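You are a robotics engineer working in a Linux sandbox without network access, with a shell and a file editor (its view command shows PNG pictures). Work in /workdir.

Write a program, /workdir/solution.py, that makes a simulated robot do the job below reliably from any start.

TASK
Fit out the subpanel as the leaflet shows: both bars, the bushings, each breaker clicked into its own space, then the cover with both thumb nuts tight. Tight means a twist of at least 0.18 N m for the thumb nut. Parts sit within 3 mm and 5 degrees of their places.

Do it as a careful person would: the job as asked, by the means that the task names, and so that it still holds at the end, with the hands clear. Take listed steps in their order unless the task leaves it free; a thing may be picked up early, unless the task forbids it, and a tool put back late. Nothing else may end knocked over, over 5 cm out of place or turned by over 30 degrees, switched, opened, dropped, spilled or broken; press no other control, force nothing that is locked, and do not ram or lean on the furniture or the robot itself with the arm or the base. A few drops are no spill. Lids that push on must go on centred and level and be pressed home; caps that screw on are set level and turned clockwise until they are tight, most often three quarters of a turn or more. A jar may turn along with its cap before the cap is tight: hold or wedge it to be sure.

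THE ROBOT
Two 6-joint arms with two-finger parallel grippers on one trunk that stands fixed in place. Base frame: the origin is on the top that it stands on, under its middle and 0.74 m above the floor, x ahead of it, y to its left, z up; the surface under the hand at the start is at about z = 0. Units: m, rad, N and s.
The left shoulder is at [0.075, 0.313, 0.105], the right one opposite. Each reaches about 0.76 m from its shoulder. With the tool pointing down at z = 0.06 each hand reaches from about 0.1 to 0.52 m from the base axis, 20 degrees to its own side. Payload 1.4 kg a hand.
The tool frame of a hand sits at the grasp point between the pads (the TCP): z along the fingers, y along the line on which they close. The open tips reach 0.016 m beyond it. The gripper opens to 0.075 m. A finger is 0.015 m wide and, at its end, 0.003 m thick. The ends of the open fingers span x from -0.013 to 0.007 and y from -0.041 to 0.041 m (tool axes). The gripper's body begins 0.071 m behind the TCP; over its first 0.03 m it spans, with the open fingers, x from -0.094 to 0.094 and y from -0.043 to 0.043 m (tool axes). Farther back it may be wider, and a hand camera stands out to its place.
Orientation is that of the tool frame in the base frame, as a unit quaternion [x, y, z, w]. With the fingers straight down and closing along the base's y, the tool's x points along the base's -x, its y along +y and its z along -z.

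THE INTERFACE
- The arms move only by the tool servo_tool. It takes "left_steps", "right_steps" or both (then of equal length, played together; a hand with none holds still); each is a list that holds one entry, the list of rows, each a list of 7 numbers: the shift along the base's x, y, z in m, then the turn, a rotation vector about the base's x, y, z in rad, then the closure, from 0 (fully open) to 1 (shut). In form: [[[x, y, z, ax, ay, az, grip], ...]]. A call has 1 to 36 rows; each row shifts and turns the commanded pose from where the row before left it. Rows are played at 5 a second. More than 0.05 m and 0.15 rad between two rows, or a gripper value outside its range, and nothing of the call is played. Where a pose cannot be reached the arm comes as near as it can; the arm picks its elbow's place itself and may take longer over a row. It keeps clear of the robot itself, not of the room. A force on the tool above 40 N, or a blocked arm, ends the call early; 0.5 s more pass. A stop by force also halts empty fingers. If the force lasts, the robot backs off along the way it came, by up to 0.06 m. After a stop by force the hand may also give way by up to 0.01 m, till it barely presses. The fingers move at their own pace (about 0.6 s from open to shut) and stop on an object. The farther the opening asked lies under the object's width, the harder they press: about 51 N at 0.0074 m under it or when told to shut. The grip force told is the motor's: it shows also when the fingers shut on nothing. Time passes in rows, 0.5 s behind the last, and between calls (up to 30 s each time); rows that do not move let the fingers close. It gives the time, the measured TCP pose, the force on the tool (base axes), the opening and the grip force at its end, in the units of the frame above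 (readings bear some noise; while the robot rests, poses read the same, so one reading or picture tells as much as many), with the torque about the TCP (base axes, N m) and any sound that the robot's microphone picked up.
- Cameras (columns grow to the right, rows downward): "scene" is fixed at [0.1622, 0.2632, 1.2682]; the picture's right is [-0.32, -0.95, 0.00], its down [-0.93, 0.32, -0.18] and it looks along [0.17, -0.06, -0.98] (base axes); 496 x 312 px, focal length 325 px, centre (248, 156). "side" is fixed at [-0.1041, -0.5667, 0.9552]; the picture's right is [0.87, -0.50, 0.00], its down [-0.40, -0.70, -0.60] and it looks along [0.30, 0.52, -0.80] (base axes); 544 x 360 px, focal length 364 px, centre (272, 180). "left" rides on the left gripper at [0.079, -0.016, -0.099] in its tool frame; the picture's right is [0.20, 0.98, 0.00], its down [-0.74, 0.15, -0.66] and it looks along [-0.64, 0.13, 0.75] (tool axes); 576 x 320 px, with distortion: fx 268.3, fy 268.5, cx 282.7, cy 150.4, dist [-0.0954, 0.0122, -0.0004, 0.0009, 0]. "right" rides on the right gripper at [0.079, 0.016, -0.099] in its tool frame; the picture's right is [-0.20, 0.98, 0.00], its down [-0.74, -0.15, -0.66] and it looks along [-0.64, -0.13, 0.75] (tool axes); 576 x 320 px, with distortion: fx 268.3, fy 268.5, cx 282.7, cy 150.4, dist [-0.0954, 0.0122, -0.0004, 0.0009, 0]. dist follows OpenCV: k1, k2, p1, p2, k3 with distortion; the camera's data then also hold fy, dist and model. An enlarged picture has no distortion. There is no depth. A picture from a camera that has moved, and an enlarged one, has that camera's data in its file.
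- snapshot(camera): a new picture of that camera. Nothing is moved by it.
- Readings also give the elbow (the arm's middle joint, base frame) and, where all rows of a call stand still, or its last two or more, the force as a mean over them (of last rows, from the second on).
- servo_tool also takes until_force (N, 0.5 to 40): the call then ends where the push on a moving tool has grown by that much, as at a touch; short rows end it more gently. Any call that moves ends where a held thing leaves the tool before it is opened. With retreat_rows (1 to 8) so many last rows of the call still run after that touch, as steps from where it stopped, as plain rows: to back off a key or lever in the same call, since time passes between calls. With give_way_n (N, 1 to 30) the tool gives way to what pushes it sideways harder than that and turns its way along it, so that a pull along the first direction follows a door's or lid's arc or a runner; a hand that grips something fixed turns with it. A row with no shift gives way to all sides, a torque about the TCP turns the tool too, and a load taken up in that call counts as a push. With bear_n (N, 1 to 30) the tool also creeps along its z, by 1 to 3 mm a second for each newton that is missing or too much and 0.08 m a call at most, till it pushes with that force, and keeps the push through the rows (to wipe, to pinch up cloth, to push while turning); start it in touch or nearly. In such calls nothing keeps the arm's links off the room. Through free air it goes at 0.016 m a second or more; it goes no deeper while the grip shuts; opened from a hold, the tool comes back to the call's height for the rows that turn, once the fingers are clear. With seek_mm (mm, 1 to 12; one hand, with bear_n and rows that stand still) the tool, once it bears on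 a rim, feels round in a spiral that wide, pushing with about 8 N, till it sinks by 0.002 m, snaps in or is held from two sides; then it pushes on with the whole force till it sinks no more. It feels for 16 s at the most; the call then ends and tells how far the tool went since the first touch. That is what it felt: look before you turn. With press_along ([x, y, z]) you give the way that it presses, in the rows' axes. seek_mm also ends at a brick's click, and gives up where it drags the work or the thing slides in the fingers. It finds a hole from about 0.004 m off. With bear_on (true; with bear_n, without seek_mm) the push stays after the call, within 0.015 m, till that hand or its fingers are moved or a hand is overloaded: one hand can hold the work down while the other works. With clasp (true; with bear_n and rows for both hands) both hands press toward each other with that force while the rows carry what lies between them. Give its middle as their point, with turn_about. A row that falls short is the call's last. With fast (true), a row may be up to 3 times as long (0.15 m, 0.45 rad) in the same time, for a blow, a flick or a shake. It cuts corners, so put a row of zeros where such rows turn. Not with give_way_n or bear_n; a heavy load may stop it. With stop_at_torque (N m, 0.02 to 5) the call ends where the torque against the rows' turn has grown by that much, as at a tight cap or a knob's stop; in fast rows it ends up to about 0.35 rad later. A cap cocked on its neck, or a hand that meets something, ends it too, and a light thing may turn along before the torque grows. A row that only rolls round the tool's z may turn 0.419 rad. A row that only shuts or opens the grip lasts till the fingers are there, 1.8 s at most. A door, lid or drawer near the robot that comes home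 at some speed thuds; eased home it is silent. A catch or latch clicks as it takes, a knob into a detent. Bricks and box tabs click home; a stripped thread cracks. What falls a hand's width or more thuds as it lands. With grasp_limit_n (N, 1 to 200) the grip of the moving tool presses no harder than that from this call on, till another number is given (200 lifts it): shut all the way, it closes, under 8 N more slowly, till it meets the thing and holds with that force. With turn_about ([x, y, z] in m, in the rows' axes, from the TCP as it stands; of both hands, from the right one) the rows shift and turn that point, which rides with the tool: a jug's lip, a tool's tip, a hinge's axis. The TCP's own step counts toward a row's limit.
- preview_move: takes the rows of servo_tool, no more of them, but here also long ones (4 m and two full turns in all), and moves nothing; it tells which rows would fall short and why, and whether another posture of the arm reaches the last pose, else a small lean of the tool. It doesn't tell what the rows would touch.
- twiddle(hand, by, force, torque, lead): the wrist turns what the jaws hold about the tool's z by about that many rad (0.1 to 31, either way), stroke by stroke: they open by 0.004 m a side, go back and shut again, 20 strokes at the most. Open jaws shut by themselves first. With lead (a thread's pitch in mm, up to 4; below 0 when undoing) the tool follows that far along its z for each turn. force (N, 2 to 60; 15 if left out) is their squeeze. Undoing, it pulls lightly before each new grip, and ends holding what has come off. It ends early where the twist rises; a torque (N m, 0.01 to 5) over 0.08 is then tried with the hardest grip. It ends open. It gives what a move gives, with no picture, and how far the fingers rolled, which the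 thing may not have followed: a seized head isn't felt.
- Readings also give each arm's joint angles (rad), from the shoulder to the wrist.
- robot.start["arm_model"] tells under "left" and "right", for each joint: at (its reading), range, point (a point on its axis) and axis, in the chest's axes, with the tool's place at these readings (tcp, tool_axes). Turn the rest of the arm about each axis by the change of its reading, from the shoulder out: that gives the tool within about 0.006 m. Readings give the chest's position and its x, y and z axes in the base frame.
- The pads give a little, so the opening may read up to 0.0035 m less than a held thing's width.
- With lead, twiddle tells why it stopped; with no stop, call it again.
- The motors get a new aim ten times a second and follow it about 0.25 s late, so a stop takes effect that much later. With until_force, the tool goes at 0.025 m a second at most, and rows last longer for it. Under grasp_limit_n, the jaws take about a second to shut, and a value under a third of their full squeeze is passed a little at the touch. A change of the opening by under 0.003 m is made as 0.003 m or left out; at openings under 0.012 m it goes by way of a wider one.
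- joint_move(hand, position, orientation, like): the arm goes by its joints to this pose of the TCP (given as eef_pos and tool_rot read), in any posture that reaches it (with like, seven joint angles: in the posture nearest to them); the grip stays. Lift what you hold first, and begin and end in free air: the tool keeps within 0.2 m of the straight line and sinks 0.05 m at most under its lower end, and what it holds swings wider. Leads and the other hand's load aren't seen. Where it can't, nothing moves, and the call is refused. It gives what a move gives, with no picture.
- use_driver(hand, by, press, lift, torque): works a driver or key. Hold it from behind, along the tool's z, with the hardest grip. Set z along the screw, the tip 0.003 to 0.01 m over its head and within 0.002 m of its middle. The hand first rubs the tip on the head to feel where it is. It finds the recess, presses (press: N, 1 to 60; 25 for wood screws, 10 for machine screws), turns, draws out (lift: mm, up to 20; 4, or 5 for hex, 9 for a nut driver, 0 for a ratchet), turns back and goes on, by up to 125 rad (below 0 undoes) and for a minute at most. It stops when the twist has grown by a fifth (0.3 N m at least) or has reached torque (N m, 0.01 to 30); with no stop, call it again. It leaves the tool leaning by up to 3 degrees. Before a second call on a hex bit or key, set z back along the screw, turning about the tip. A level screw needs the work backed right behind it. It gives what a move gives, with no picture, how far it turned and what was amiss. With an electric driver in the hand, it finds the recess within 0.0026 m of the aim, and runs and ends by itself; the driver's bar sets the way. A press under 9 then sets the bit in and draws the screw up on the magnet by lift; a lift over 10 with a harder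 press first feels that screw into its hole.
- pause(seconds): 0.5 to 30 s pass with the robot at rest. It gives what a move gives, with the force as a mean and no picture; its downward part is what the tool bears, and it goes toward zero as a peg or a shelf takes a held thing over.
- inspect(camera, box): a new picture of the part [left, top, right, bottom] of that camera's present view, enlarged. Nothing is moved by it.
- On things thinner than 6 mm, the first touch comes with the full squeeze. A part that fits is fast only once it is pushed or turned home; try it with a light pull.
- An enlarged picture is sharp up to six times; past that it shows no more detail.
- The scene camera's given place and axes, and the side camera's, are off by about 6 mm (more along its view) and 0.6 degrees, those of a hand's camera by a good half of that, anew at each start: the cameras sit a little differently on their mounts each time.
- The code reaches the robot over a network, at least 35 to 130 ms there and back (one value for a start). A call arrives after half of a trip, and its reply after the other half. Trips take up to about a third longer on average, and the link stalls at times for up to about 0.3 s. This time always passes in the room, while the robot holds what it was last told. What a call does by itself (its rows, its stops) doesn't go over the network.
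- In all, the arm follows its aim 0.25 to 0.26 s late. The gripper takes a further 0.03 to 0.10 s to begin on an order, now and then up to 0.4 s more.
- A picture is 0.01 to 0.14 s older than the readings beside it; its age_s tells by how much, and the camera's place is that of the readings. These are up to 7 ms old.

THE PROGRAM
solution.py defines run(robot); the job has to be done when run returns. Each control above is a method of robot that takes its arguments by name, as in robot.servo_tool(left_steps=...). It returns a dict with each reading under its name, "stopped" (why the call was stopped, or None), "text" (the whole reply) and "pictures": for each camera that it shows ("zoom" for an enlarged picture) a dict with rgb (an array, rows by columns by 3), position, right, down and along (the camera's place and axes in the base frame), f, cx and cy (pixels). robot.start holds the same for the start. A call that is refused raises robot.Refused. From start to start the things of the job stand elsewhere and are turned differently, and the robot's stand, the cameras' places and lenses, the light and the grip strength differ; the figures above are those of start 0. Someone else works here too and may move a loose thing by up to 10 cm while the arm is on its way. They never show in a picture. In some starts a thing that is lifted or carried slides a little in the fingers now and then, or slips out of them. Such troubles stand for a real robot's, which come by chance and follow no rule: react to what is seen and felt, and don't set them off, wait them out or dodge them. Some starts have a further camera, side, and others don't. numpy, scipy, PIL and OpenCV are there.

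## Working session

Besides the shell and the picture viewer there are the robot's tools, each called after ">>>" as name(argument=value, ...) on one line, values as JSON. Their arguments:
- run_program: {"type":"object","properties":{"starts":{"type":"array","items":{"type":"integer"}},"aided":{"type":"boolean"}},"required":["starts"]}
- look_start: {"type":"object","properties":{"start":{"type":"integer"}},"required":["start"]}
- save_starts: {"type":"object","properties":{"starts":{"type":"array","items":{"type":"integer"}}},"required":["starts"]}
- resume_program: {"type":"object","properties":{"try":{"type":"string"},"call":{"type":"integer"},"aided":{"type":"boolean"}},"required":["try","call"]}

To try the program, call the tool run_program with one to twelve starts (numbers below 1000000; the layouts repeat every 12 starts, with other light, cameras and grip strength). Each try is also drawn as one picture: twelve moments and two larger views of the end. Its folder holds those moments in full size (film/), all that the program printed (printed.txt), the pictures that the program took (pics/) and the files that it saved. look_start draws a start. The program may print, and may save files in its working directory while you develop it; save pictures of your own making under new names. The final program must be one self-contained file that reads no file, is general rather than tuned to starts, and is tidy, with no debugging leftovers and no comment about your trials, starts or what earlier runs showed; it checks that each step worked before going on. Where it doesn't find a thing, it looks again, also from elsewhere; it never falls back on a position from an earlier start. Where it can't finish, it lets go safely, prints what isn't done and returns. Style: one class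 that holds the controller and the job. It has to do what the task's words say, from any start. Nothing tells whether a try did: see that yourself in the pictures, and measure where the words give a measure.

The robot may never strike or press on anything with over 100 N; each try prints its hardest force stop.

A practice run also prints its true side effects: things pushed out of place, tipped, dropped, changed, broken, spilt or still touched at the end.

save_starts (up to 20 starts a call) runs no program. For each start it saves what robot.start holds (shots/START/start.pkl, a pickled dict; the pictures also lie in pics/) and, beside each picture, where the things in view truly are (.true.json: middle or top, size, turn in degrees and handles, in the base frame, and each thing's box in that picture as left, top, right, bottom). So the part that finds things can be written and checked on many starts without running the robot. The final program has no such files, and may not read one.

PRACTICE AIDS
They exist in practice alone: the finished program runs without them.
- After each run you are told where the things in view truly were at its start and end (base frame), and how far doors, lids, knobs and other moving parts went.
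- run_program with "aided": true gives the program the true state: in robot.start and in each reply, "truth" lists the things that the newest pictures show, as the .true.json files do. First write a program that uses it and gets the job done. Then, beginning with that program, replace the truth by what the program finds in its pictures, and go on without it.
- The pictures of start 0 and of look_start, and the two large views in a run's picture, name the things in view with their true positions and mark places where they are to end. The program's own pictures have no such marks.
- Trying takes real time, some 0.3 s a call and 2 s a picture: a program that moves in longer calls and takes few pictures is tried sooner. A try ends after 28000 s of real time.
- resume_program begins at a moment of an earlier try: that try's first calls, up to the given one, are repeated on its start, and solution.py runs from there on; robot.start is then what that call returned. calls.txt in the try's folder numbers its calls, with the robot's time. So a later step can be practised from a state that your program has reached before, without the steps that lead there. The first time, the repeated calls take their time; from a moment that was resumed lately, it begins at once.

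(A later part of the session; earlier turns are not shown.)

```bash
cd /workdir; grep -v '^obs\|^ *obs' runs/045_start1013/log.txt | tail -40 | cut -c1-330; cat dev/harness.py | head -150
```

```text
 349   440   obs whbr T True n372 m0.88 s0 [-0.1 0.1 0.2][-0.0 0.0 -0.0] j2.24 sh1.00 true-err [-9 -4 0] tilt 90
 349   440   obs yebr T True n369 m0.86 s0 [-0.0 0.0 0.1][-0.0 -0.1 0.0] j2.28 sh1.00 true-err [-8 -2 0] tilt 90
 349   440   obs blbr T True n367 m0.91 s0 [0.0 -0.1 -0.2][-0.0 0.0 0.0] j2.33 sh1.00 true-err [-8 -1 0] tilt 90
 349   440   obs yebr T True n348 m0.93 s0 [0.0 -0.0 -0.0][0.0 0.1 -0.0] j2.35 sh1.00 true-err [-11 -1 0] tilt 90
 349   440   obs nu T True n101 m0.96 s0 [-0.0 -0.0 -0.0][-0.0 -0.0 0.3] j2.45 sh1.00 true-err [-11 -3 -1] tilt 0
 349   440   obs nu T True n101 m0.93 s0 [0.0 -0.0 -0.0][0.0 -0.0 -0.1] j2.41 sh1.00 true-err [-7 0 -0] tilt 0
 349   440   obs yebr T True n368 m0.90 s0 [-0.0 0.0 0.2][0.0 -0.1 0.1] j2.30 sh1.00 true-err [-5 -2 0] tilt 90
 349   440   obs orbr T True n330 m0.87 s1 [-0.4 -0.6 -0.1][0.1 -0.0 0.4] j2.04 sh0.87 true-err [-3 3 -0] tilt 90
 349   440 TAKE orange breaker right axis 1  lean 10 [-74 -75 37]
 352   454   mv r 48 [-41.1 -87.8 97.3] miss [-2.6 -3.7 3.0][-0.2 0.2 -0.1] F [0 -2 -2] gap 60.5    
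 353   454 PIC right f 228
 353   454   obs orbr T True n311 m0.82 s1 [1.3 -0.1 -0.1][0.1 -0.1 -0.1] j2.00 sh0.83 true-err [-2 3 -0] tilt 90
 354   454 PIC right f 422
 354   454   obs orbr T True n310 m0.69 s1 [-0.0 0.1 -0.2][0.2 -0.4 -0.1]  true-err [-2 3 -0] tilt 90
 356   456   mv r 3 [-38.0 -81.9 70.4] miss [-0.2 2.4 -0.8][-0.1 0.2 -0.1] F [-1 -0 1] gap 75.0  {'until_force': 22}  
 357   457   mv r 2 [-36.8 -82.8 60.3] miss [1.0 1.4 5.1][-0.1 -0.1 0.0] F [2 -1 0] gap 75.0  {'until_force': 20}  
 358   458   mv r 1 [-36.7 -82.8 60.2] miss [1.2 1.4 5.0][-0.2 -0.1 0.0] F [1 -2 1] gap 75.0  {'until_force': 20}  
 359   459   mv r 1 [-36.8 -82.7 60.2] miss [1.1 1.5 11.0][-0.1 -0.1 0.0] F [1 -1 -1] gap 75.0    
 359   459   TEXT [2.216 0.142 1.954 1.134 0.122 -0.649] [2.217 0.143 0.000 1.953 1.134 1.691 -0.649] ["right hand out of reach, approached as far as the arm can: row 1 (row 1: the arm would meet the robot's body; short by 0.011 m and 0.0 rad)", "right joints allow a turn about the tool's z of: [0.349, -1.047]"]
 360   459   mv r 1 [-36.8 -82.7 60.2] miss [1.1 1.5 11.0][-0.1 -0.1 0.0] F [1 -1 -1] gap 75.0    
 360   459   TEXT [2.216 0.142 1.954 1.134 0.122 -0.649] [2.217 0.143 0.000 1.953 1.134 1.691 -0.649] ["right hand out of reach, approached as far as the arm can: row 1 (row 1: the arm would meet the robot's body; short by 0.012 m and 0.0 rad)", "right joints allow a turn about the tool's z of: [0.349, -1.047]"]
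 360   459 !! TROUBLE fitting the orange breaker RuntimeError('the right hand was held up: None')
 360   459 RECOVER
 362   461   mv r 3 [-56.1 -82.8 103.1] miss [0.5 -0.2 -1.9][-0.1 -0.2 -0.0] F [-0 0 -2] gap 75.0    
 362   461 !! TROUBLE fitting the orange breaker RuntimeError('the right arm finds no clear way')
 362   461 RECOVER
 362   461 !! TROUBLE fitting the orange breaker RuntimeError('the right arm finds no clear way')
 362   461 RECOVER
 362   461 !! TROUBLE fitting the orange breaker RuntimeError('the right arm finds no clear way')
 362   461 RECOVER
 362   461 !! TROUBLE fitting the orange breaker RuntimeError('the right arm finds no clear way')
 362   461 == MARK FAILED fitting the orange breaker real 477 cpu 68 pics 156 rss 793
 362   461 STEP withdrawing
 363   470   mv l 5 [-38.6 563.5 258.6] miss [-0.9 0.2 0.5][0.4 0.2 0.2] F [0 0 1] gap 75.0    
 366   485   mv r 68 [-25.5 -555.8 257.2] miss [-0.6 0.9 1.4][0.1 -0.4 -0.7] F [0 -2 1] gap 75.0    
 366   485 == MARK done withdrawing real 493 cpu 69 pics 156 rss 793
 366   485 CAL left [0.22 0.02 -0.18 -1.73 2.31 0.18 0.05 0.14 0.36 0.51] [-5.0 5.0 0.3][0.2 -0.9 0.0] [-1.9 2.1 6.7][-0.1 -0.0 0.0]
 366   485 CAL right [-0.76 -0.20 -0.53 2.50 -0.65 -1.29 0.05 0.12 0.39 0.60] [5.9 0.8 -3.5][-0.3 -0.4 -0.0] [1.4 1.8 5.6][0.1 -0.1 0.1]
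 366   485 CAL scene [-1.5 -1.2 4.8][-0.0 -0.4 0.7] box [290.3 -300.3 0.2][-0.0 -0.1 -0.6]
 366   485 == MARK end real 493 cpu 69 pics 156 rss 793
import pickle, time, os, traceback, json
np.set_printoptions(precision=4, suppress=True, linewidth=200)
def _f(x, n=1): return '[' + ' '.join('%.*f' % (n, v) for v in np.ravel(x)) + ']'
def _p(x): return _f(np.asarray(x)[:3] / MM) + _f(np.degrees(np.asarray(x)[3:]))
def _short(k): return ''.join(w[:2] for w in k.name.split())
_print = print
def print(*a, **k):
    if 'file' in k or __name__ == '__main__' or str(a[0]).startswith(('Not', 'The', 'EXC', 'FAILED', '>')): _print(*a, **k)
class Spy:
    def __init__(s, robot): s._r = robot; s.start = robot.start; s.Refused = robot.Refused; s.calls = 0; s.truth = None; s.pics = 0
    def __getattr__(s, name):
        def call(**kw):
            s.calls += 1; r = getattr(s._r, name)(**kw); s.pics += name == 'inspect'
            if r.get('truth') is not None: s.truth = r['truth']
            return r
        return call
class _P(pickle.Pickler):
    def persistent_id(s, o): return o.name if isinstance(o, NS) and hasattr(o, 'yaws') else None
class _U(pickle.Unpickler):
    def persistent_load(s, n): return KINDS[n]
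class Dev(Fitter):
    SAVE, LIMIT, SAME = True, 2600, 6
    def __init__(self, robot, state=None):
        self.out = open('log.txt', 'w'); self.t0 = time.time(); self.shown = None; self.npic = 0; spy = Spy(robot)
        if state:
            d = _U(open(state, 'rb')).load(); spy.calls = d.pop('calls'); self.__dict__.update(d); self.robot = spy; [vars(a).setdefault('astray', False) for a in self.arms]; vars(self).setdefault('rng', np.random.default_rng(0)); vars(self).setdefault('backdrop', None); [vars(t).setdefault('flat', t.parent is None and self.on_table(t.kind, t.T)) for t in self.things]
        else: super().__init__(spy)
    def log(self, *a):
        print('%4d %5.0f' % (self.robot.calls, self.reply.get('time_s', -1)), *a, file=self.out, flush=True)
    def mark(self, tag):
        self.flush(); d = {k: v for k, v in self.__dict__.items() if k not in ('out', 'robot', 'shown', 't0', 'npic', 'persist')}
        d['reply'] = {k: v for k, v in self.reply.items() if k != 'pictures'}; d['calls'] = self.robot.calls
        _P(open('state_%d.pkl' % self.robot.calls, 'wb')).dump(d); self.log('== MARK', tag, 'real %.0f cpu %.0f pics %d rss %d' % (time.time() - self.t0, time.process_time(), self.robot.pics, __import__('resource').getrusage(0).ru_maxrss / 1000))
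    def flush(self):
        if self.shown is not None:
            n, v, marks = self.shown; self.shown = None; sc = 1 if v.source is self.scene else 1.5
            im = cv2.resize(v.rgb[..., ::-1], None, fx=sc, fy=sc, interpolation=cv2.INTER_CUBIC)
            cs, _ = cv2.findContours(v.blind, cv2.RETR_LIST, cv2.CHAIN_APPROX_SIMPLE); cv2.polylines(im, [(c * sc).astype(np.int32) for c in cs], True, (255, 128, 0), 1)
            for uv, col in marks:
                for u in uv: cv2.circle(im, tuple(np.round(((u + .5) * sc - .5) * 8).astype(int)), 5, col, -1, cv2.LINE_AA, 3)
            cv2.putText(im, str(n), (4, 16), 0, 0.55, (255, 0, 255), 2); os.makedirs('ov', exist_ok=True); cv2.imwrite('ov/%d.jpg' % n, im, [cv2.IMWRITE_JPEG_QUALITY, 88])
    def picture(self, source, around=None):
        self.flush(); v = super().picture(source, around); self.shown = (self.robot.calls, v, [])
        self.log('PIC', source.name, 'f %.0f' % v.f)
        if self.SAVE:
            os.makedirs('raw', exist_ok=True)
            _P(open('raw/%d.pkl' % self.robot.calls, 'wb')).dump(dict(jpg=cv2.imencode('.jpg', v.rgb, [cv2.IMWRITE_JPEG_QUALITY, 97, cv2.IMWRITE_JPEG_SAMPLING_FACTOR, cv2.IMWRITE_JPEG_SAMPLING_FACTOR_444])[1], T=v.T, f=v.f, c=v.c, blind=cv2.imencode('.png', v.blind)[1], source=source.name,
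                tool=None if source is self.scene else self.tool(source), gap=getattr(source, 'gap', 0), truth=self.robot.truth,
                things=[(t.kind, self.place_of(t), 'table' if t.parent is None else 'box' if t.parent is self.box else 'hand', (lambda H: H @ self.P @ H.T)(self.sensitivity(v, t))) for t in self.things]))
        return v
    def true_error(self, thing):
        c = apply(self.place_of(thing), thing.kind.shape.centre); tr = [t for t in self.robot.truth or [] if thing.kind.name in t['name'].replace('double ', '')]
        if not tr: return ''
        t = min(tr, key=lambda t: norm(c - t['centre'])); return 'true-err ' + _f((c - t['centre']) / MM, 0) + ' tilt %s' % t['tilt']
    def observe(self, v, thing):
        old, eye = self.place_of(thing), v.T; f = super().observe(v, thing); s = thing.kind.shape
        if distance(old, self.place_of(thing))[1] > 150: self.log('  FLIP', thing.kind.name); return f
        if f.count:
            w = NS(**{**vars(v), 'T': eye}); self.shown and self.shown[2].append((pixels(w, apply(f.T, s.edge[seen_edges(w, s, f.T, self.covering(w, thing))])), (0, 255, 0) if f.seen else (0, 0, 255)))
            j = getattr(f, 'verdict', None)
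            self.log('  obs', _short(thing.kind), 'T' if thing.parent is None else 'B' if thing.parent is self.box else 'H', f.seen, 'n%d m%.2f s%.0f' % (f.count, f.match, getattr(f, 'surprise', -1)), _p(apart(s, f.T, old)), 'j%.2f sh%.2f' % (j.score, j.shown) if j else '', self.true_error(thing))
        return f
    def play(self, a, poses, origin=None, **o):
        r0 = a.read; r = super().play(a, poses, origin, **o); pickle.dump((a.name, r0, np.array(poses[-3:]), a.read, a.force, r, o), open('moves.pkl', 'ab')); txt = self.reply['text']
        odd = [l for l in txt.split('\n') if not l.startswith(('left', 'right', 'time_s', 'chest', 'truth', 'stopped'))]
        self.log('  mv', a.name[0], len(poses), _f(self.tool(a)[:3, 3] / MM), 'miss', _p(np.r_[a.read[:3, 3] - poses[-1][:3, 3], rotvec(a.read @ inv(poses[-1]))]), 'F', _f(a.force, 0), 'gap %.1f' % (a.gap / MM), 'tz %.2f' % self.reply[a.name + '_ft_torque'][2] if 'stop_at_torque' in o else '', o or '', (r or '')[:90], ' '.join(odd)[:300])
        if not r and not o and distance(a.read, poses[-1])[0] > 0.008 and a.force[2] < 8: self.log('  TEXT', _f(a.q, 3), _f(self.reply[a.name + '_joint angles'], 3), [l[:400] for l in txt.split('\n') if not l.startswith(('left_', 'right_', 'time_s', 'chest', 'truth'))])
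        if r and 'left the tool' in r: self.log('DROP', a.held and a.held.kind.name, _f(self.tool(a)[:3, 3] / MM, 0), 'box', _f(self.box.T[:2, 3] / MM, 0), r[:20], 'of', len(poses))
        return r
    def take(self, a, thing, g):
        self.log('TAKE', thing.kind.name, a.name, 'axis', g.axis, 'odd' * g.odd, 'lean %.0f' % np.degrees(np.arccos(np.clip(-(self.place_of(thing) @ g.pick)[2, 2], -1, 1))), _f(self.place_of(thing)[:3, 3] / MM, 0))
        r = super().take(a, thing, g); self.log('  in hand vs grasp', _p(untwist(thing.T @ g.G))) if r else self.log('  REPLAN'); return r
    def plan_drag(self, thing):
        m = super().plan_drag(thing); m and self.log('DRAG', thing.kind.name, m.arm.name, _f(thing.T[:3, 3] / MM, 0), _f(m.direction, 1), 'z', _f((thing.T @ m.touch.G)[:3, 2], 2), 'open', m.touch.opening, 'cost %.2f' % m.cost); return m
    def drag(self, thing):
        r = super().drag(thing); self.log('  DRAGGED', r, _f(thing.T[:3, 3] / MM, 0), thing.lost); return r
    def held_back(self, a, Q):
        r = super().held_back(a, Q); r and self.log('  HELDBACK', r, 'of', len(Q), 'leeway %.1f' % (self.leeway(a, Q, a.gap).min() / MM)); return r
    def put_down(self, a, place):
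        self.log('PUT', _f(place[:3, 3] / MM, 0)); super().put_down(a, place)
    def where(self, thing, seat, tag=''):
        d, r = self.misfit(thing, seat); self.log('  FIT', tag, _f(d), _f(r))
    def enter(self, a, seat, entry, height):
        self.where(a.held, seat, 'lined'); super().enter(a, seat, entry, height); self.where(a.held, seat, 'entered')
    def press(self, a, force):
        r = super().press(a, force); self.log('  PRESS', r); return r
    def sits(self, a, thing):
        r = super().sits(a, thing); self.where(thing, thing.seat, 'sits %s' % r); return r
    def tell_from_twins(self, v, thing):
        r = super().tell_from_twins(v, thing); r and self.log('  TWIN', thing.kind.name, _f(self.place_of(thing)[2, :3]), self.true_error(thing)); return r
    def push_home(self, thing):
        self.log('PUSH'); return super().push_home(thing)
    def hand_over(self, thing, parent, place, doubt):
        if parent is thing.parent and parent in self.arms: self.log('  SLID', _p(apart(thing.kind.shape, place, self.place_of(thing))))
        super().hand_over(thing, parent, place, doubt)
    def adopt(self, v, found):
        self.log('  ADOPT', found.kind.name, _f(found.T[:3, 3] / MM, 0), 'up', _f(found.T[2, :3]), 'score %.2f' % found.score); return super().adopt(v, found)
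    def recover(self):
        if self.reply['time_s'] > self.LIMIT: raise TimeoutError('dev limit')
        self.log('RECOVER'); super().recover()
    def persist(self, what, work, *args):
        def logged(*a):
            try: work(*a)
            except Exception as e:
                self.log('!! TROUBLE', what, repr(e)[:300]); seen.append(repr(e))
                if len(seen) >= self.SAME and len(set(seen[-self.SAME:])) == 1: raise StopIteration
                raise
        self.log('STEP', what); seen = []
        try: r = super().persist(what, logged, *args)
        except StopIteration: r = False
        self.mark('done ' + what if r else 'FAILED ' + what); return r
    def cal(self):
        for a in self.arms: l = self.x[a.slot]; self.log('CAL', a.name, _f(np.degrees(l[:10]), 2), _p(l[BASE]), _p(l[MOUNT]))
        self.log('CAL scene', _p(self.x[self.scene.slot]), 'box', _p(untwist(self.box.T)))
def guarded(body, robot, state=None):
    F = Dev(robot, state)
    try: body(F)
    except Exception as e:
        F.log(traceback.format_exc()); print('EXC', repr(e)[:200])
    F.mark('end')
```

```bash
cd /workdir; cat src/e_body.py
```

```text
# ---------------------------------------------------------------- the robot's body

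def tube(a, b, radius):
    """Points whose hull is a capsule."""
    ball = np.array([(x, y, z) for x in (-1, 0, 1) for y in (-1, 0, 1) for z in (-1, 0, 1) if x or y or z], float)
    ball *= radius / norm(ball, axis=1)[:, None]
    return np.vstack([a + ball, b + ball])


# One finger, level by level: z, x from, x to, thickness (mm).
FINGER = [(16, -7, 5, 3), (8, -13, 7, 5), (0, -20, 7, 8), (-22, -42, 8, 15), (-37, -62, 9, 23), (-50, -94, 10, 30),
          (-64, -94, 10, 30)]
PALM = [block(-94, 10, -48, 48, -88, -62), block(-94, -10, -34, 34, -140, -88)]


def finger(side, gap, first=0, last=None):
    """Corners (m, tool frame) of some levels of a finger."""
    return np.array([(x, side * (gap / MM / 2 + y), z) for z, x0, x1, thick in FINGER[first:last]
                     for x in (x0, x1) for y in (0, thick)]) * MM


def stalk(hand):
    """The middle of a hand's camera, and where its stalk leaves the wrist (tool frame)."""
    return np.array([0.086, 0.017 if hand == "right" else -0.017, -0.108]), np.array([-0.044, 0, -0.112])


def hand_bodies(hand, gap):
    camera, root = stalk(hand)
    return ([finger(s, gap, i, i + 2) for s in (-1, 1) for i in range(len(FINGER) - 1)] + PALM
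            + [tube(camera, camera, 0.024), tube(camera, root, 0.012)])


def arm_bodies(frames, hand, gap):
    """Convex bodies of an arm, as points in the base frame."""
    at = [T[:3, 3] for T in frames]
    crook = apply(frames[2], np.array([-0.055, 0, 0.045]))
    return ([tube(at[0], at[0] + 0.1 * UP, 0.045), tube(at[1], at[2], 0.045), tube(at[2], crook, 0.052),
             tube(crook, at[3], 0.045), tube(at[3], at[4], 0.052), tube(at[4], apply(frames[5], 0.05 * UP), 0.045)]
            + [apply(frames[6], body) for body in hand_bodies(hand, gap)])


def along_edges(solid, spacing):
    """Points on the edges of a prism."""
    k = len(solid) // 2
    pairs = [(a + i, a + (i + 1) % k) for a in (0, k) for i in range(k)] + [(i, k + i) for i in range(k)]
    points = np.vstack([np.linspace(solid[a], solid[b], int(norm(solid[a] - solid[b]) / spacing) + 2) for a, b in pairs])
    return np.unique(points.round(5), axis=0)


def finger_points(gap, spacing, ribs=(0.5,)):
    """Points along the fingers' edges, and along some lines on their backs."""
    levels = [finger(side, gap).reshape(-1, 4, 3) for side in (-1, 1)]
    rails = [r[:, k] for r in levels for k in range(4)] + [r[2:, 1] + t * (r[2:, 3] - r[2:, 1]) for r in levels for t in ribs]
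    return np.vstack([np.linspace(a, b, int(norm(a - b) / spacing) + 1, endpoint=False)
                      for rail in rails for a, b in zip(rail, rail[1:])])


def hand_outline(hand, tight):
    """Points (tool frame) on or in the shut hand, how each moves as the hand opens, and the room (m) that each needs.

    For tight places there are more points, and the fingers need hardly any room.
    """
    camera, root = stalk(hand)
    fingers = finger_points(1e-6, 0.003, (0.2, 0.45, 0.7)) if tight else finger_points(1e-6, 0.009)
    palm = along_edges(PALM[0], 0.012)
    balls = [(camera, 0.019), (root - 0.013 * UP, 0.034)] + [(root + t * (camera - root), 0.009) for t in (0.4, 0.55, 0.7, 0.85)]
    points = np.vstack([fingers, palm, [centre for centre, _ in balls]])
    opens = np.sign(points) * [0, 0.5, 0] * (np.arange(len(points)) < len(fingers))[:, None]
    radii = np.r_[np.zeros(len(fingers) + len(palm)), [radius for _, radius in balls]]
    margins = 0.0005 + 0.04 * norm(points - [0, 0, 0.014], axis=1)
    return points, opens, radii + np.where(tight & (points[:, 2] > -0.04), 0, margins)


OUTLINES = {(hand, tight): hand_outline(hand, tight) for hand in HANDS for tight in (False, True)}


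def hand_points(hand, gaps, tight=False):
    points, opens, needs = OUTLINES[hand, tight]
    return points + np.asarray(gaps)[..., None, None] * opens, needs


def capsules(frames):
    """An arm from its foot to its hand, as ends and radii."""
    at, sideways = [T[..., :3, 3] for T in frames], 0.015 * frames[0][..., :3, 1]
    crook = at[2] + frames[2][..., :3, :3] @ [-0.055, 0, 0.045]
    return [(at[0], at[0] + 0.05 * UP, 0.045), (at[1] - sideways, at[1] + sideways, 0.045), (at[1], at[2], 0.032),
            (at[2], crook, 0.05), (crook, at[3], 0.042), (at[3], at[4], 0.045),
            (at[4], at[5] + 0.05 * frames[5][..., :3, 2], 0.042)]


def from_capsules(points, bodies):
    """Distances of points (..., n, 3) from the nearest of some capsules."""
    out = np.inf
    for a, b, radius in bodies:
        a, b = a[..., None, :], b[..., None, :]
        t = (((points - a) * (b - a)).sum(-1) / ((b - a) ** 2).sum(-1)).clip(0, 1)
        out = np.minimum(out, norm(points - a - t[..., None] * (b - a), axis=-1) - radius)
    return out


def from_solids(solids, hulls, points, most):
    """Distances of points (n, 3) from the nearest of some convex solids, up to a most for each."""
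    out = np.zeros(len(points)) + most
    for solid, hull in zip(solids, hulls):
        i = np.flatnonzero(points[:, 2] < solid[:, 2].max() + out)
        away = norm(np.maximum(np.maximum(solid.min(0) - points[i], points[i] - solid.max(0)), 0), axis=1)
        i, away = i[away < out[i]], away[away < out[i]]
        out[i] = np.minimum(out[i], np.maximum(np.where(away > 0, away, -1), (points[i] @ hull[:, :3].T + hull[:, 3]).max(1)))
    return out


def clearance(obstacles, points, needs, most):
    """For sets of points (sets, n, 3), the least room that is left to shapes at their places."""
    flat, need = points.reshape(-1, 3), np.tile(needs, len(points))
    out = np.full(len(flat), most)
    for s, T, extra in obstacles:
        corners, reach = apply(T, s.corners), out + need + extra
        low, high = corners.min(0), corners.max(0)
        i = np.flatnonzero(flat[:, 2] < high[2] + reach)
        i = i[(np.maximum(low[:2] - flat[i, :2], flat[i, :2] - high[:2]) < reach[i, None]).all(1)]
        if len(i):
            out[i] = from_solids(s.solids, s.hulls, apply(inv(T), flat[i]), reach[i]) - need[i] - extra
    return out.reshape(points.shape[:2]).min(1)


FOOT = shape([(block(-38, 38, -102, 102, 0, 8), "dark")], step=50, patch=50)
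POLE = [(np.array([-0.02, 0, 0]), np.array([-0.02, 0, 0.03]), 0.064), (np.array([-0.02, 0, 0]), np.array([-0.2, 0, 0.6]), 0.04)]
TRUNK = [tube(*capsule) for capsule in POLE]

# The robot's own idea of its body, which it never lets overlap: frame (0: the arm's plate), ends and radius (mm).
GUARDED = [(1, (11, 0, 117), (24, 0, 106), 51), (2, (14, 0, 30), (-33, 0, 252), 45), (3, (0, -34, 10), (-20, 34, 20), 62)]
GUARDED_POLE = [(0, (22, 0, 18), (0, 0, 74), 46), (0, (35, 0, 0), (-177, 0, 600), 28)]
GUARDED_ARM = [(4, (20, 0, 9), (-56, 0, 76), 34), (3, (-30, 0, 100), (0, 0, 252), 28)]


def guarded_hand(hand):
    """First come the parts that move with the fingers, as they stand when these are wide open."""
    fingers = [bar for s in (-1, 1) for bar in ((7, (2, s * 38, 7), (3, s * 52, -61), -1), (7, (-11, s * 36, 6), (-84, s * 61, -64), -4))]
    return fingers + [(7, (-84, s * 50, -68), (-3, s * 51, -65), 6) for s in (-1, 1)] \
        + [(7, (78, 18 if hand == "right" else -18, -113), (-44, 0, -112), 8), (7, (-44, 0, -90), (-44, 0, -177), 20)]


def placed(bars, frames):
    """Capsules in the base frame."""
    return [(*np.moveaxis(apply(frames[i], np.array([a, b]) * MM), -2, 0), radius * MM) for i, a, b, radius in bars]


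def from_guard(hand, gaps, frames, theirs):
    """How far an arm stays from where the robot would hold it back, by its frames and the other arm's as they read."""
    bars = placed(guarded_hand(hand) + GUARDED_ARM, frames)
    points = np.stack([a + t * (b - a) for a, b, _ in bars for t in np.linspace(0, 1, 5)], 1)
    points[:, :20] += np.repeat([1, -1], 10)[:, None] * (frames[7][:, :3, 1] * (OPEN - np.asarray(gaps))[..., None] / 2)[:, None]
    radii, n = np.repeat([radius for *_, radius in bars], 5), -5 * len(GUARDED_ARM)
    feet = np.min([norm(np.maximum(np.abs(points - plate[:3, 3] - 0.031 * UP) - [0.028, 0.096, 0.018], 0), axis=-1)
                   for plate in (frames[0], theirs[0])], 0) - 0.021
    others = from_capsules(points, placed(GUARDED, theirs) + placed(GUARDED_POLE, [np.eye(4)]))
    return np.minimum((from_capsules(points[:, :n], placed(GUARDED[:2], frames)) - radii[:n]).min(1),
                      (np.minimum(feet, others) - radii).min(1))


def as_room(leeway):
    """The guard is only known to some millimetres, and coming up against it does no harm."""
    return np.maximum(0.4 * (leeway + 4 * MM), leeway - 8 * MM)


def way_out(T):
    """The shift, one unit high, by which open fingers come off a thing: upward along their pads."""
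    up = UP - T[..., 2:3, 1] * T[..., :3, 1]
    return up / np.maximum(up[..., 2:], 0.5)


# ---------------------------------------------------------------- ways to hold things

OPEN, SPARE = 0.075, 10 * MM


def grasps_of(s, axis, width, aim, depth, limits, rolls, towards=2, cost=0.0, steepest=-1):
    """Grasps (tool poses in a thing's frame) that close along one of its axes, rolled about that axis.

    Unrolled, the fingers come down the axis named by towards. Their tips lie some depth beyond the aim and
    within the limits (mm). Grasps rolled no more than steepest also serve to fit the thing into its place.
    """
    closing, found = np.eye(3)[axis], []
    tip, opened = np.array([(-7, 0, 16), (5, 0, 16)]) * MM, finger_points(width * MM + SPARE, 2 * MM)
    for roll in rolls:
        for y in (closing, -closing):
            z = rot(closing * rad(roll)) @ -np.eye(3)[towards]
            G = pose(np.zeros(3), np.c_[np.cross(y, z), y, z])
            G = shifted(G, np.array(aim) * MM - apply(G, np.array([-2.5, 0, 16 - depth]) * MM))
            low, high = np.array(limits[0]) * MM - apply(G, tip).min(0), np.array(limits[1]) * MM - apply(G, tip).max(0)
            G = shifted(G, np.where(low > high, (low + high) / 2, np.clip(0, low, high)))
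            for lift in np.arange(0, 4, 0.5):
                if from_solids(s.solids, s.hulls, apply(mm(z=lift) @ G, opened), 0.01).min() > 3.2 * MM:
                    G = mm(z=lift) @ G
                    found.append(NS(G=G, pick=G, width=width * MM, opening=width * MM + SPARE, axis=axis, odd=False,
                                    cost=cost + 0.08 * lift, fitting=(roll / 50) ** 2 if abs(roll) <= steepest else np.inf))
                    break
    return found


def ways_to_hold(k):
    s, upright, around = k.shape, range(-60, 61, 10), range(-180, 180, 20)
    half, both_ways = s.corners[:, 1].max() / MM, [*upright, 135, 180, 225]
    if k.family == "breaker":
        sides = [roll for roll in range(-180, 180, 15) if abs(abs(roll) - 90) <= 45]
        return (grasps_of(s, 0, 40, (0, 0, 55), 6, [(0, 3.5 - half, 49.5), (0, half - 3.5, 70)], range(-120, 121, 6), steepest=18)
                + grasps_of(s, 1, 2 * half, (0, 0, 36), 4, [(-34, 0, 3), (34, 0, 44)], range(-120, 121, 20), cost=0.1)
                + [g for x in (-29, 29) for g in grasps_of(s, 2, 46, (x, 0, 23), 6, [(-36, 3.5 - half, 23), (36, half - 3.5, 23)],
                                                          sides, towards=0, cost=0.5)])
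    if k.family == "bar":
        return (grasps_of(s, 1, 14, (0, 0, 7.5), 5, [(-40, 0, 3), (40, 0, 12)], both_ways, steepest=30)
                + grasps_of(s, 2, 15, (0, 0, 7.5), 4, [(-40, -4, 7.5), (40, 4, 7.5)], range(-180, 180, 15), towards=1, cost=0.3))
    if k.family == "bushing":
        return (grasps_of(s, 1, 16, (0, 0, 13), 7, [(-13, 0, 4), (13, 0, 22)], sorted({*upright, *around}), steepest=40)
                + grasps_of(s, 0, 32, (0, 0, 20), 4, [(0, -5, 14), (0, 5, 23)], range(-180, 180, 5), cost=0.3, steepest=50))
    if k.family == "nut":
        one = grasps_of(s, 1, 25.4, (0, 0, 8), 4, [(-9, 0, 4), (9, 0, 11)], sorted({*upright, *around}), steepest=0)
        for g in one:
            g.G[:2, 3] *= np.isinf(g.fitting)
        return [NS(**{**vars(g), "G": rz(yaw) @ g.G, "pick": rz(yaw) @ g.G}) for yaw in range(0, 180, 30) for g in one]
    return grasps_of(s, 0, 8, (-14, 0, 13), 8, [(-14, -25, 5.5), (-14, 25, 20)], upright, steepest=30)


def grips_of(k):
    """The blocks of a thing that fingers can close on: axis, and least and greatest x, y and z (mm)."""
    half = k.shape.corners[:, 1].max() / MM
    return {"breaker": [(0, (-20, -half, 46), (20, half, 60)), (1, (-37, -half, 0), (37, half, 46)),
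                        (2, (20, -half, 0), (37, half, 46)), (2, (-37, -half, 0), (-20, half, 46)),
                        (2, (-20, -half, 0), (2, half, 60))],
            "bar": [(axis, (-45, -7, 0), (45, 7, 15)) for axis in (1, 2)],
            "bushing": [(axis, (-16, -8, 0), (16, 8, 26)) for axis in range(3)],
            "nut": [(1, (-6, -12.7, 3), (6, 12.7, 15)), (2, (-9, -9, 0), (9, 9, 15))],
            "cover": [(0, (-18, -30, 2), (-10, 30, 22))]}[k.family]


def axes_of(y, z):
    """Poses at the origin, by their y and z axes."""
    T = np.tile(np.eye(4), (len(y), 1, 1))
    T[:, :3, :3] = np.stack([np.cross(y, z), y, z], -1)
    return T


def touches(k, place, draws):
    """Ways to set fingertips on the top of a thing, in the form of grasps, from rows of numbers between -1 and 1.

    A row tells where on the top, how the tool leans and is turned, and whether the shut tips or one open finger touch.
    """
    s, found = k.shape, []
    top = apply(place, s.spot[s.facing @ place[2, :3] > 0.5])
    top = top[top[:, 2] > top[:, 2].max() - 2 * MM]
    for mode, (opening, sides) in enumerate(((OPEN, (-1,)), (0.0, (-1, 1)), (OPEN, (1,)))):
        rows = draws[np.digitize(draws[:, 5], (-0.33, 0.33)) == mode]
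        wanted = top.mean(0)[:2] + rows[:, :2] * np.ptp(top, axis=0)[:2] / 2
        spots = top[norm(wanted[:, None] - top[:, :2], axis=2).argmin(1)]
        spots += (top.mean(0) - spots) * (0.75 if k.name == "nut" else 0.3)
        tools = turn(0, rows[:, 2]) @ turn(1, rows[:, 3]) @ DOWN @ turn(2, 3.5 * rows[:, 4])
        tips = apply(tools, np.vstack([finger(side, opening, 0, 1) for side in sides]))
        weights = np.exp(-(tips[..., 2:] - tips[..., 2:].min(1, keepdims=True)) / MM)
        tools[:, :3, 3] = spots - (weights * tips).sum(1) / weights.sum(1)
        points = apply(tools, np.vstack([finger(side, opening) for side in (-1, 1)]))
        points[points[..., 2] > top[0, 2] - 1.5 * MM] += UP
        free = clearance([(s, place, 0)], points, np.zeros(points.shape[1]), 0.01) > 6 * MM if len(rows) else []
        costs = 2 * (1 + tools[:, 2, 2]) + norm(spots - top.mean(0), axis=1) / 0.02 + 5 * opening
        found += [NS(G=G, pick=G, opening=opening, cost=cost, draw=row) for G, cost, row in zip(inv(place) @ tools[free], costs[free], rows[free])]
    return found


def odd_grasps(k, place, draws):
    """Grasps for a thing that lies awkwardly, from rows of numbers between -1 and 1. Askew fingers square it up.

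    A row tells where on a face, how the tool leans, how it is skewed, and which block of the thing it closes on.
    """
    found, blocks = [], [(*grip, flip) for grip in grips_of(k) for flip in (-1, 1) if abs(place[2, grip[0]]) < 0.8]
    pad = np.array([(x, 0, z) for z in np.arange(15.3, -12, -1.5) for x in np.arange(4.3, -7 - 0.75 * (16 - z), -2)]) * MM
    fingers = finger_points(1e-6, 3 * MM)
    fingers = fingers[fingers[:, 2] > -0.04]
    for n, (axis, low, high, flip) in enumerate(blocks):
        rows = draws[np.digitize(draws[:, 5], np.linspace(-1, 1, len(blocks) + 1)[1:-1]) == n]
        low, high = np.array(low) * MM, np.array(high) * MM
        width, thin = high[axis] - low[axis], high[axis] - low[axis] < 0.017
        spin = turn(2, rows[:, 6] * np.pi / 2 * (k.family == "nut" and axis == 1))
        z = -(turn(0, rows[:, 2]) @ turn(1, rows[:, 3]))[:, :3, 2]
        y = flip * (turn(2, rows[:, 4] * (0.8 if thin else 0.4)) @ place @ spin)[:, :3, axis]
        y = np.cross(z, np.cross(UP, y))
        G = inv(place @ spin) @ axes_of(y / norm(y, axis=1)[:, None], z)
        aim = (low + high) / 2 + np.insert(rows[:, :2], axis, 0, 1) * (high - low) / 2
        G[:, :3, 3] = aim - G[:, :3, :3] @ [-0.001, 0, 0.016]
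        askew, areas = np.arccos(np.abs(G[:, axis, 1]).clip(0.3, 1)), []
        for side in (-1, 1):
            points = apply(G, pad) + side * G[:, None, :3, 1] * (width / 2 / np.cos(askew))[:, None, None]
            areas.append(3 * np.delete((points > low) & (points < high), axis, -1).all(-1).sum(1))
        area = np.min(areas, 0)
        opening = np.minimum(width / np.cos(askew) + 0.018 * np.tan(askew) + (8 + 3 * rows[:, 7]) * MM, OPEN)
        i = np.flatnonzero((area > 25) & (askew < rad(50 if thin else 35)))
        points = apply(spin[i] @ G[i], fingers + np.sign(fingers) * [0, 0.5, 0] * opening[i, None, None])
        room = clearance([(k.shape, np.eye(4), 0)], points, np.zeros(len(fingers)), 0.01) if len(i) else np.zeros(0)
        cost = 1 + (askew[i] / rad(25 if thin else 15)) ** 2 + 60 / area[i] + 10 * norm(aim[i] - k.shape.centre, axis=1) \
            + 4 * np.exp(-room / (1.2 * MM))
        for j, c in zip(i[room > 1.5 * MM], cost[room > 1.5 * MM]):
            swing = np.cross(G[j, :3, 1], np.eye(3)[axis] * np.sign(G[j, axis, 1])) / np.sinc(askew[j] / np.pi)
            found.append(NS(G=spin[j] @ about(aim[j], np.r_[0, 0, 0, swing]) @ G[j], pick=spin[j] @ G[j], width=width,
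                            opening=opening[j], axis=axis, odd=True, cost=c, fitting=np.inf, draw=rows[j]))
    return found


for each in KINDS.values():
    each.grasps = ways_to_hold(each) if each.name not in ("box", "leaflet", "carton") else []
    skin = np.vstack([each.shape.edge, each.shape.spot])
    each.skin = np.vstack([each.shape.corners[::1 + len(each.shape.corners) // 50], skin[::1 + len(skin) // 110]])
```

```bash
cd /workdir; cat src/f_sense.py
```

```text
# ---------------------------------------------------------------- the controller and the job

BREAKERS = ["orange", "yellow", "white", "blue", "yellow", "yellow", "white"]
STOCK = {"box": 1, "leaflet": 1, "cover": 1, "carton": 1, **{c + " breaker": BREAKERS.count(c) for c in BREAKERS},
         "bushing": 3, "ground bar": 1, "neutral bar": 1, "nut": 2}
SEARCHES = [["box"], ["cover"], ["carton"], [name for name in STOCK if "breaker" in name],
            ["bushing"], ["ground bar"], ["neutral bar"], ["nut"]]
BYSTANDERS = {"leaflet": 15 * MM, "carton": 8 * MM}
TIPS = (0, 12, -12, 24, -24)
LIFT, HOVER, CELL = 0.022, 0.045, 0.004
TABLE_CORNER, TABLE_CELLS = np.array([-0.15, -1.05]), (240, 525)


class Fitter:
    """Holds what is known of the arms, the cameras and the things in one Kalman filter, and does the job.

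    A step that goes wrong raises RuntimeError; the job then looks round and tries it anew.
    """

    def __init__(self, robot):
        start = robot.start
        self.robot, self.things, self.box, self.banned, self.hints = robot, [], None, [], []
        self.busy, self.snapped, self.backdrop, self.rng = False, False, None, np.random.default_rng(0)
        self.x, self.P = np.zeros(0), np.zeros((0, 0))
        self.slats, self.to_slats = np.zeros(TABLE_CELLS, np.uint8), np.ones(TABLE_CELLS)
        self.arms = [NS(name=hand, plate=pose(np.add(start["chest position"], start["arm_model"][hand]["point"][0]) * [1, 1, 0]),
                        slot=self.allot(ARM_GUESS, ARM_DOUBT), q=None, held=None, opening=OPEN, astray=False) for hand in HANDS]
        for a in self.arms:
            self.anchor(a)
        self.scene = NS(name="scene", slot=self.allot(np.zeros(6), spread(5, 5, 10, 0.6, 0.6, 0.6)))
        self.read(start)
        for source in [self.scene, *self.arms]:
            v = view(start["pictures"][source.name])
            source.size, source.f, source.c = np.array(v.blind.shape[::-1]), v.f, v.c
            source.lens = v.T if source is self.scene else inv(source.read) @ v.T

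    # ------------------------------------------------------------ what is known

    def allot(self, mean, doubt):
        slot = slice(len(self.x), len(self.x) + len(mean))
        self.x, self.P = np.r_[self.x, mean], np.pad(self.P, (0, len(mean)))
        self.P[slot, slot] = doubt
        return slot

    def fade(self, slot, keep, doubt):
        """Keep only a share of what is known of some numbers, and add doubt."""
        self.x[slot] *= keep
        self.P[slot] *= keep
        self.P[:, slot] *= keep
        self.P[slot, slot] += doubt

    def learn(self, H, off, doubt):
        """Take in a measurement that is off by so much from what was expected, give or take a covariance."""
        gain = self.P @ H.T @ inv(doubt)
        self.x += gain @ off
        self.P -= gain @ H @ self.P
        self.P = (self.P + self.P.T) / 2
        for t in self.things:
            t.T = about(apply(t.T, t.kind.shape.centre), self.x[t.slot]) @ t.T
            self.x[t.slot] = 0
        for a in self.arms:
            a.base = a.plate @ twist(self.x[a.slot][BASE])

    def anchor(self, a):
        """Take in that the readings are right to some millimetres over the table in front of an arm."""
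        for ahead in (0.19, 0.39):
            read, H = a.plate @ pose([ahead, 0, 0.03]) @ DOWN, np.zeros((3, len(self.x)))
            q = inverse(a.plate, read)[0]
            H[:, a.slot] = rates(lambda learnt: true_tool(a.plate, q, learnt)[:3, 3], self.x[a.slot])
            self.learn(H, (read - true_tool(a.plate, q, self.x[a.slot]))[:3, 3], H @ self.P @ H.T + (4 * MM) ** 2 * np.eye(3))

    def read(self, reply):
        self.reply = reply
        self.snapped |= "snap" in reply.get("text", "").partition("heard:")[2].split("\n")[0]
        for a in self.arms:
            self.note_pose(a, pose(reply[a.name + "_eef_pos"], Rotation.from_quat(reply[a.name + "_tool_rot"]).as_matrix()))
            a.gap, a.force = reply[a.name + "_finger_gap"], np.array(reply[a.name + "_wrist_force"])

    def note_pose(self, a, read):
        q = inverse(a.plate, read)[0]
        keep = 1 if a.q is None else np.exp(-norm(q - a.q) / 0.8)
        self.fade(slice(a.slot.start + LOCAL.start, a.slot.start + LOCAL.stop), keep, (1 - keep ** 2) * LOCAL_SPREAD)
        a.read, a.q = read, q

    def posture(self, a):
        """The angles at which the joints truly stand."""
        return a.q + bend(a.plate, a.q, self.x[a.slot])

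    @staticmethod
    def skeleton(a, q):
        """The frames of an arm's links; what was learnt about its base only holds from the forearm on."""
        return links(a.plate, q)[:3] + links(a.base, q)[3:]

    def tool(self, a):
        return true_tool(a.plate, a.q, self.x[a.slot])

    def eye(self, source, learnt=None):
        learnt = self.x[source.slot] if learnt is None else learnt
        if source is self.scene:
            return source.lens @ twist(learnt)
        return true_tool(source.plate, source.q, learnt) @ source.lens @ twist(learnt[MOUNT])

    def frame(self, parent):
        """A thing's pose is kept in the frame of what bears it: the table (None), the box or an arm."""
        return np.eye(4) if parent is None else self.box.T if parent is self.box else self.tool(parent)

    def place_of(self, thing):
        return self.frame(thing.parent) @ thing.T

    def on_table(self, k, T):
        """Whether a pose is that of a thing that lies flat outside the box."""
        return lies_flat(k, T) and (self.box is None or (np.abs(apply(inv(self.box.T) @ T, k.shape.centre)[:2]) > (0.095, 0.145)).any())

    def hand_over(self, thing, parent, place, doubt):
        """Note that something else bears a thing now; the doubt is in that one's axes."""
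        thing.parent, thing.T, thing.flat = parent, inv(self.frame(parent)) @ place, parent is None and self.on_table(thing.kind, place)
        self.fade(thing.slot, 0, doubt)
        for a in self.arms:
            a.held = thing if parent is a else None if a.held is thing else a.held
            self.x[a.slot][LOAD] = MASS.get(a.held.kind.family, 0.02) if a.held else 0

    def lose(self, thing):
        """Note that a thing is no longer where it was; it can only be seen again there if it lies on the table."""
        if not thing.flat:
            self.hand_over(thing, None, settled(thing.kind, self.place_of(thing)), lying_spread(thing.kind, 8, 8))
        thing.lost = True

    def loosen(self, thing, doubt):
        """Allow for a held thing having shifted and turned about the fingers' pads."""
        L = lever(apply(thing.T, thing.kind.shape.centre) - [0, 0, 0.01])
        self.fade(thing.slot, 1, L @ doubt @ L.T)

    def loose(self):
        return [t for t in self.things if t.parent is None and t is not self.box]

    # ------------------------------------------------------------ looking

    def shot(self, source, box):
        return self.robot.inspect(camera=source.name, box=[float(b) for b in box])["pictures"]["zoom"]

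    def picture(self, source, around=None):
        """A picture with the robot masked out. A hand's camera can zoom in round some points."""
        if source is self.scene:
            tiles = [[self.shot(source, np.r_[source.size * (i, j), source.size * (i + 1, j + 1)] / 3)
                      for i in range(3)] for j in range(3)]
            v = view({**tiles[0][0], "rgb": stitched([[tile["rgb"] for tile in row] for row in tiles])})
        else:
            low, size = np.zeros(2), source.size
            if around is not None:
                uv = pixels(NS(T=self.eye(source), f=source.f, c=source.c), around).clip(0, size)
                finest = source.f / norm(around.mean(0) - self.eye(source)[:3, 3]) / 3300
                size = size * ((np.ptp(uv, axis=0) + 24) / size).max().clip(min(finest, 1), 1)
                low = ((uv.min(0) + uv.max(0) - size) / 2).clip(0, source.size - size)
            v = view(self.shot(source, np.r_[low, low + size]))
            self.note_pose(source, v.T @ inv(source.lens))
        v.source, v.T = source, self.eye(source)
        v.rates = rates(lambda learnt: untwist(self.eye(source, learnt) @ inv(v.T)), self.x[source.slot])
        bodies = TRUNK + [apply(a.plate, FOOT.corners) for a in self.arms]
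        for a in self.arms:
            parts = arm_bodies(self.skeleton(a, self.posture(a)), a.name, a.gap)
            bodies += parts[:3] if a is source else parts
        blot(v, bodies, 0 if source is not self.scene else 5 if self.busy else 16)
        if source is not self.scene:
            blot(v, [apply(self.tool(source), body) for body in hand_bodies(source.name, source.gap)[:-2]], int(v.f / 90))
        return v

    def covering(self, v, thing):
        """The shapes and places of the things that may hide part of one in a picture."""
        def outline(t):
            uv = pixels(v, apply(self.place_of(t), t.kind.shape.corners))
            return uv.min(0), uv.max(0)
        low, high = outline(thing)
        return [(t.kind.shape, self.place_of(t)) for t in self.things if t is not thing and not t.lost
                and (outline(t)[0] < high).all() and (outline(t)[1] > low).all()]

    def sensitivity(self, v, thing):
        """How a thing's pose, as a picture shows it, depends on all that the filter holds."""
        centre, H = apply(self.place_of(thing), thing.kind.shape.centre), np.zeros((6, len(self.x)))
        H[:, v.source.slot] = -lever(centre) @ v.rates
        if thing.parent is v.source:
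            H[:, v.source.slot][:, np.r_[:MOUNT.start, LOAD]] = 0
        elif thing.parent is not None and thing.parent is self.box:
            H[:, self.box.slot] = lever(centre - apply(self.box.T, self.box.kind.shape.centre))
        H[:, thing.slot] = np.kron(np.eye(2), self.frame(thing.parent)[:3, :3])
        return H

    def observe(self, v, thing):
        """Find a thing near where it is expected and learn from it. True if it is there, None if it is out of sight."""
        k, place, H, others = thing.kind, self.place_of(thing), self.sensitivity(v, thing), self.covering(v, thing)
        doubt = H @ self.P @ H.T + spread(*[0.2] * 6)
        found = track(v, k, place, doubt, others)
        found.seen = None if found.count < 25 else found.match > 0.3
        if v.odds is not None and thing.flat and thing is not self.box:
            found.verdict = verdict = judge(v, k, found.T, others)
            found.seen = True if plausible(verdict, -0.4) else False if verdict.shown > 0.6 else None
            if found.seen and verdict.score < CERTAIN and verdict.shown > 0.6:
                found.seen = judge(v, k, polish(v, k, found.T, 12, 12).T, others).score < verdict.score + 0.25
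        if found.seen and k.cap and thing.parent is not self.box:
            thing.votes = min(thing.votes + toggle_vote(v, k.shape, found.T, others), 1.2)
            if thing.votes < 0:
                thing.T, thing.votes = thing.T @ rz(180), 1 - thing.votes
                return self.observe(v, thing)
        if found.seen:
            noise = inv(found.info + inv(spread(*[300] * 6)))
            off = (np.eye(6) + noise @ inv(4 * doubt)) @ apart(k.shape, found.T, place)
            noise = noise * (1 + found.count / 150) + spread(*[0.15] * 6)
            found.surprise = off @ np.linalg.solve(doubt + noise, off)
            self.learn(H, off, (doubt + noise) * max(1, found.surprise / 20))
            v.T = self.eye(v.source)
        return found

    def tell_from_twins(self, v, thing):
        """See in a close picture whether a small part is turned over in a way that hardly shows. Tells whether it is."""
        k, place, H, others = thing.kind, self.place_of(thing), self.sensitivity(v, thing), self.covering(v, thing)
        if k.cap or k.name == "cover" or k.family == "bar" and thing.parent is not None:
            return False
        doubt = H @ self.P @ H.T + spread(0.5, 0.5, 0.5, 0.6, 0.6, 0.6)
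        found = track(v, k, place, doubt, others)
        twins = [settled(k, found.T @ twin) if thing.flat else found.T @ twin for twin in k.twins]
        scores = [f.count * (f.match - 0.4) for f in (track(v, k, T, doubt, others) for T in twins)]
        if max(scores) < max(found.count * (found.match - 0.32), 10):
            return False
        thing.T = thing.T @ inv(found.T) @ twins[np.argmax(scores)]
        return True

    def check(self, v, first=()):
        """Go over the things that a picture should show well. Those that it doesn't show count as lost."""
        read_colours(v)
        for thing in [self.box] * (self.box is not None) + list(first) + [t for t in self.loose() if t not in first]:
            centre = apply(thing.T, thing.kind.shape.centre)
            large = v.f * thing.kind.size / norm(centre - v.T[:3, 3]) > (12 if v.source is self.scene else 20)
            if large and (thing.flat or not thing.lost) and thing.kind.name not in BYSTANDERS and apply(inv(v.T), centre)[2] > 0.03:
                seen = self.observe(v, thing).seen
                if seen:
                    thing.lost = False
                elif seen is not None and thing is not self.box:
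                    self.lose(thing)

    def missing(self, name):
        return STOCK[name] - sum(t.kind.name == name and not t.lost for t in self.things)

    def search(self, v):
        """Look in a checked picture for the things that are missing. Doubtful finds are kept as hints."""
        rest = NS(**{**vars(v), "blind": v.blind.copy(), "odds": v.odds.copy(), "strokes": {}})
        close, doubtful = v.source is not self.scene, []
        for found in find_leaflet(v) if self.missing("leaflet") and not close else ():
            self.adopt(v, found)
        for thing in self.things:
            if not thing.lost:
                blot(rest, [apply(self.place_of(thing), solid) for solid in thing.kind.shape.solids],
                     12 if thing.kind.name == "leaflet" else 2)
        for names in SEARCHES:
            kinds, rest.T = [KINDS[name] for name in names if self.missing(name)], v.T
            if kinds:
                certain, others = find(rest, kinds, sum(map(self.missing, names)), self.busy,
                                       CERTAIN_NEAR if close or kinds[0].size >= 0.1 else CERTAIN)
                doubtful += others
                for found in certain:
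                    if self.missing(found.kind.name):
                        self.adopt(v, found)
        hints = self.hints + [NS(kind=f.kind, T=f.T, score=f.score + 0.2 * close, close=close, visited=close)
                              for f in doubtful if self.missing(f.kind.name) and plausible(judge(rest, f.kind, f.T))]
        self.hints = []
        for hint in sorted(hints, key=lambda h: (not h.visited, -h.score)):
            if self.missing(hint.kind.name) and all(h.kind is not hint.kind or distance(h.T, hint.T)[0] > 0.04 for h in self.hints):
                self.hints.append(hint)
        if not close:
            self.map_slats(rest)

    def adopt(self, v, found):
        """Take note of a loose thing that was found."""
        k, flat = found.kind, self.on_table(found.kind, found.T)
        lost = sorted((t for t in self.things if t.lost and t.kind is k), key=lambda t: distance(t.T, found.T)[0])
        self.things = [t for t in self.things if t not in lost[:1]]
        thing = NS(slot=self.allot(np.zeros(6), lying_spread(k, 15, 7) if flat else spread(*[2.5] * 6)), kind=k, parent=None,
                   lost=False, flat=flat, votes=0.0, T=settled(k, found.T) if flat and k.name != "cover" else found.T)
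        self.things.append(thing)
        if k.name == "box":
            self.box = thing
        if v is not None and k.name not in BYSTANDERS:
            self.observe(v, thing)
        return thing

    def silhouettes(self, v):
        """The pixels of a scene picture that show the robot or a small loose thing."""
        mask = v.blind.copy()
        for thing in [t for t in self.loose() if not t.lost and t.kind.size < 0.1]:
            paint(mask, v, apply(thing.T, thing.kind.shape.corners))
        return cv2.dilate(mask, np.ones((9, 9), np.uint8)) > 0

    def note_backdrop(self, v):
        """Keep how the room looks from above without the small loose things."""
        self.backdrop = np.where(self.silhouettes(v)[..., None], np.nan if self.backdrop is None else self.backdrop, v.grey)

    def novelties(self, v, k, near):
        """How clearly each pixel of a scene picture shows something new, and the patches that could be a thing lost near a point."""
        change = v.grey - self.backdrop
        change = norm(change - np.nanmedian(change[::4, ::4], axis=(0, 1)), axis=2)
        novel = np.nan_to_num(np.clip(change / np.nanmedian(change[::4, ::4]) / 3 - 1, 0, 1), nan=0.6) * (v.odds[-1] > 0) * ~self.silhouettes(v)
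        mask = cv2.morphologyEx((novel > 0.7).astype(np.uint8), cv2.MORPH_OPEN, np.ones((2, 2), np.uint8))
        count, labels = cv2.connectedComponents(cv2.dilate(mask, np.ones((9, 9), np.uint8)))
        areas = np.bincount(labels[mask > 0], minlength=count) / (k.shape.area.sum() / 4 * (v.f / v.T[2, 3]) ** 2)
        ranked = []
        for i in np.flatnonzero(areas > 0.08):
            patch = np.argwhere((labels == i) & (mask > 0))[:, ::-1]
            place = on_level(v, patch.mean(0), 0.0)
            if -0.15 < place[0] < 0.85:
                ranked.append((abs(np.log(areas[i])) + norm(place - near) / 0.15, patch))
        return novel, [patch for _, patch in sorted(ranked, key=lambda pair: pair[0])]

    def map_slats(self, v):
        """Note where the cover's wooden stand lies, or may lie hidden under it."""
        for cover in [t for t in self.loose() if t.kind.name == "cover" and not t.lost and not self.slats.any()]:
            cells = np.stack(np.meshgrid(*map(np.arange, TABLE_CELLS), indexing="ij"), -1) * CELL + TABLE_CORNER
            points = np.dstack([cells, np.full(TABLE_CELLS, 0.008)])
            local = np.abs(apply(inv(cover.T), points))
            brown = lookup(v.odds, COLOURS.index("brown"), pixels(v, points)) > 0.3
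            brown = cv2.morphologyEx(brown.astype(np.uint8), cv2.MORPH_OPEN, np.ones((2, 2), np.uint8))
            self.slats = (brown & (norm(local, axis=2) < 0.35) | (local[..., :2] < (0.097, 0.147)).all(-1)).astype(np.uint8)
            self.to_slats = cv2.distanceTransform(1 - self.slats, cv2.DIST_L2, 5) * CELL
```

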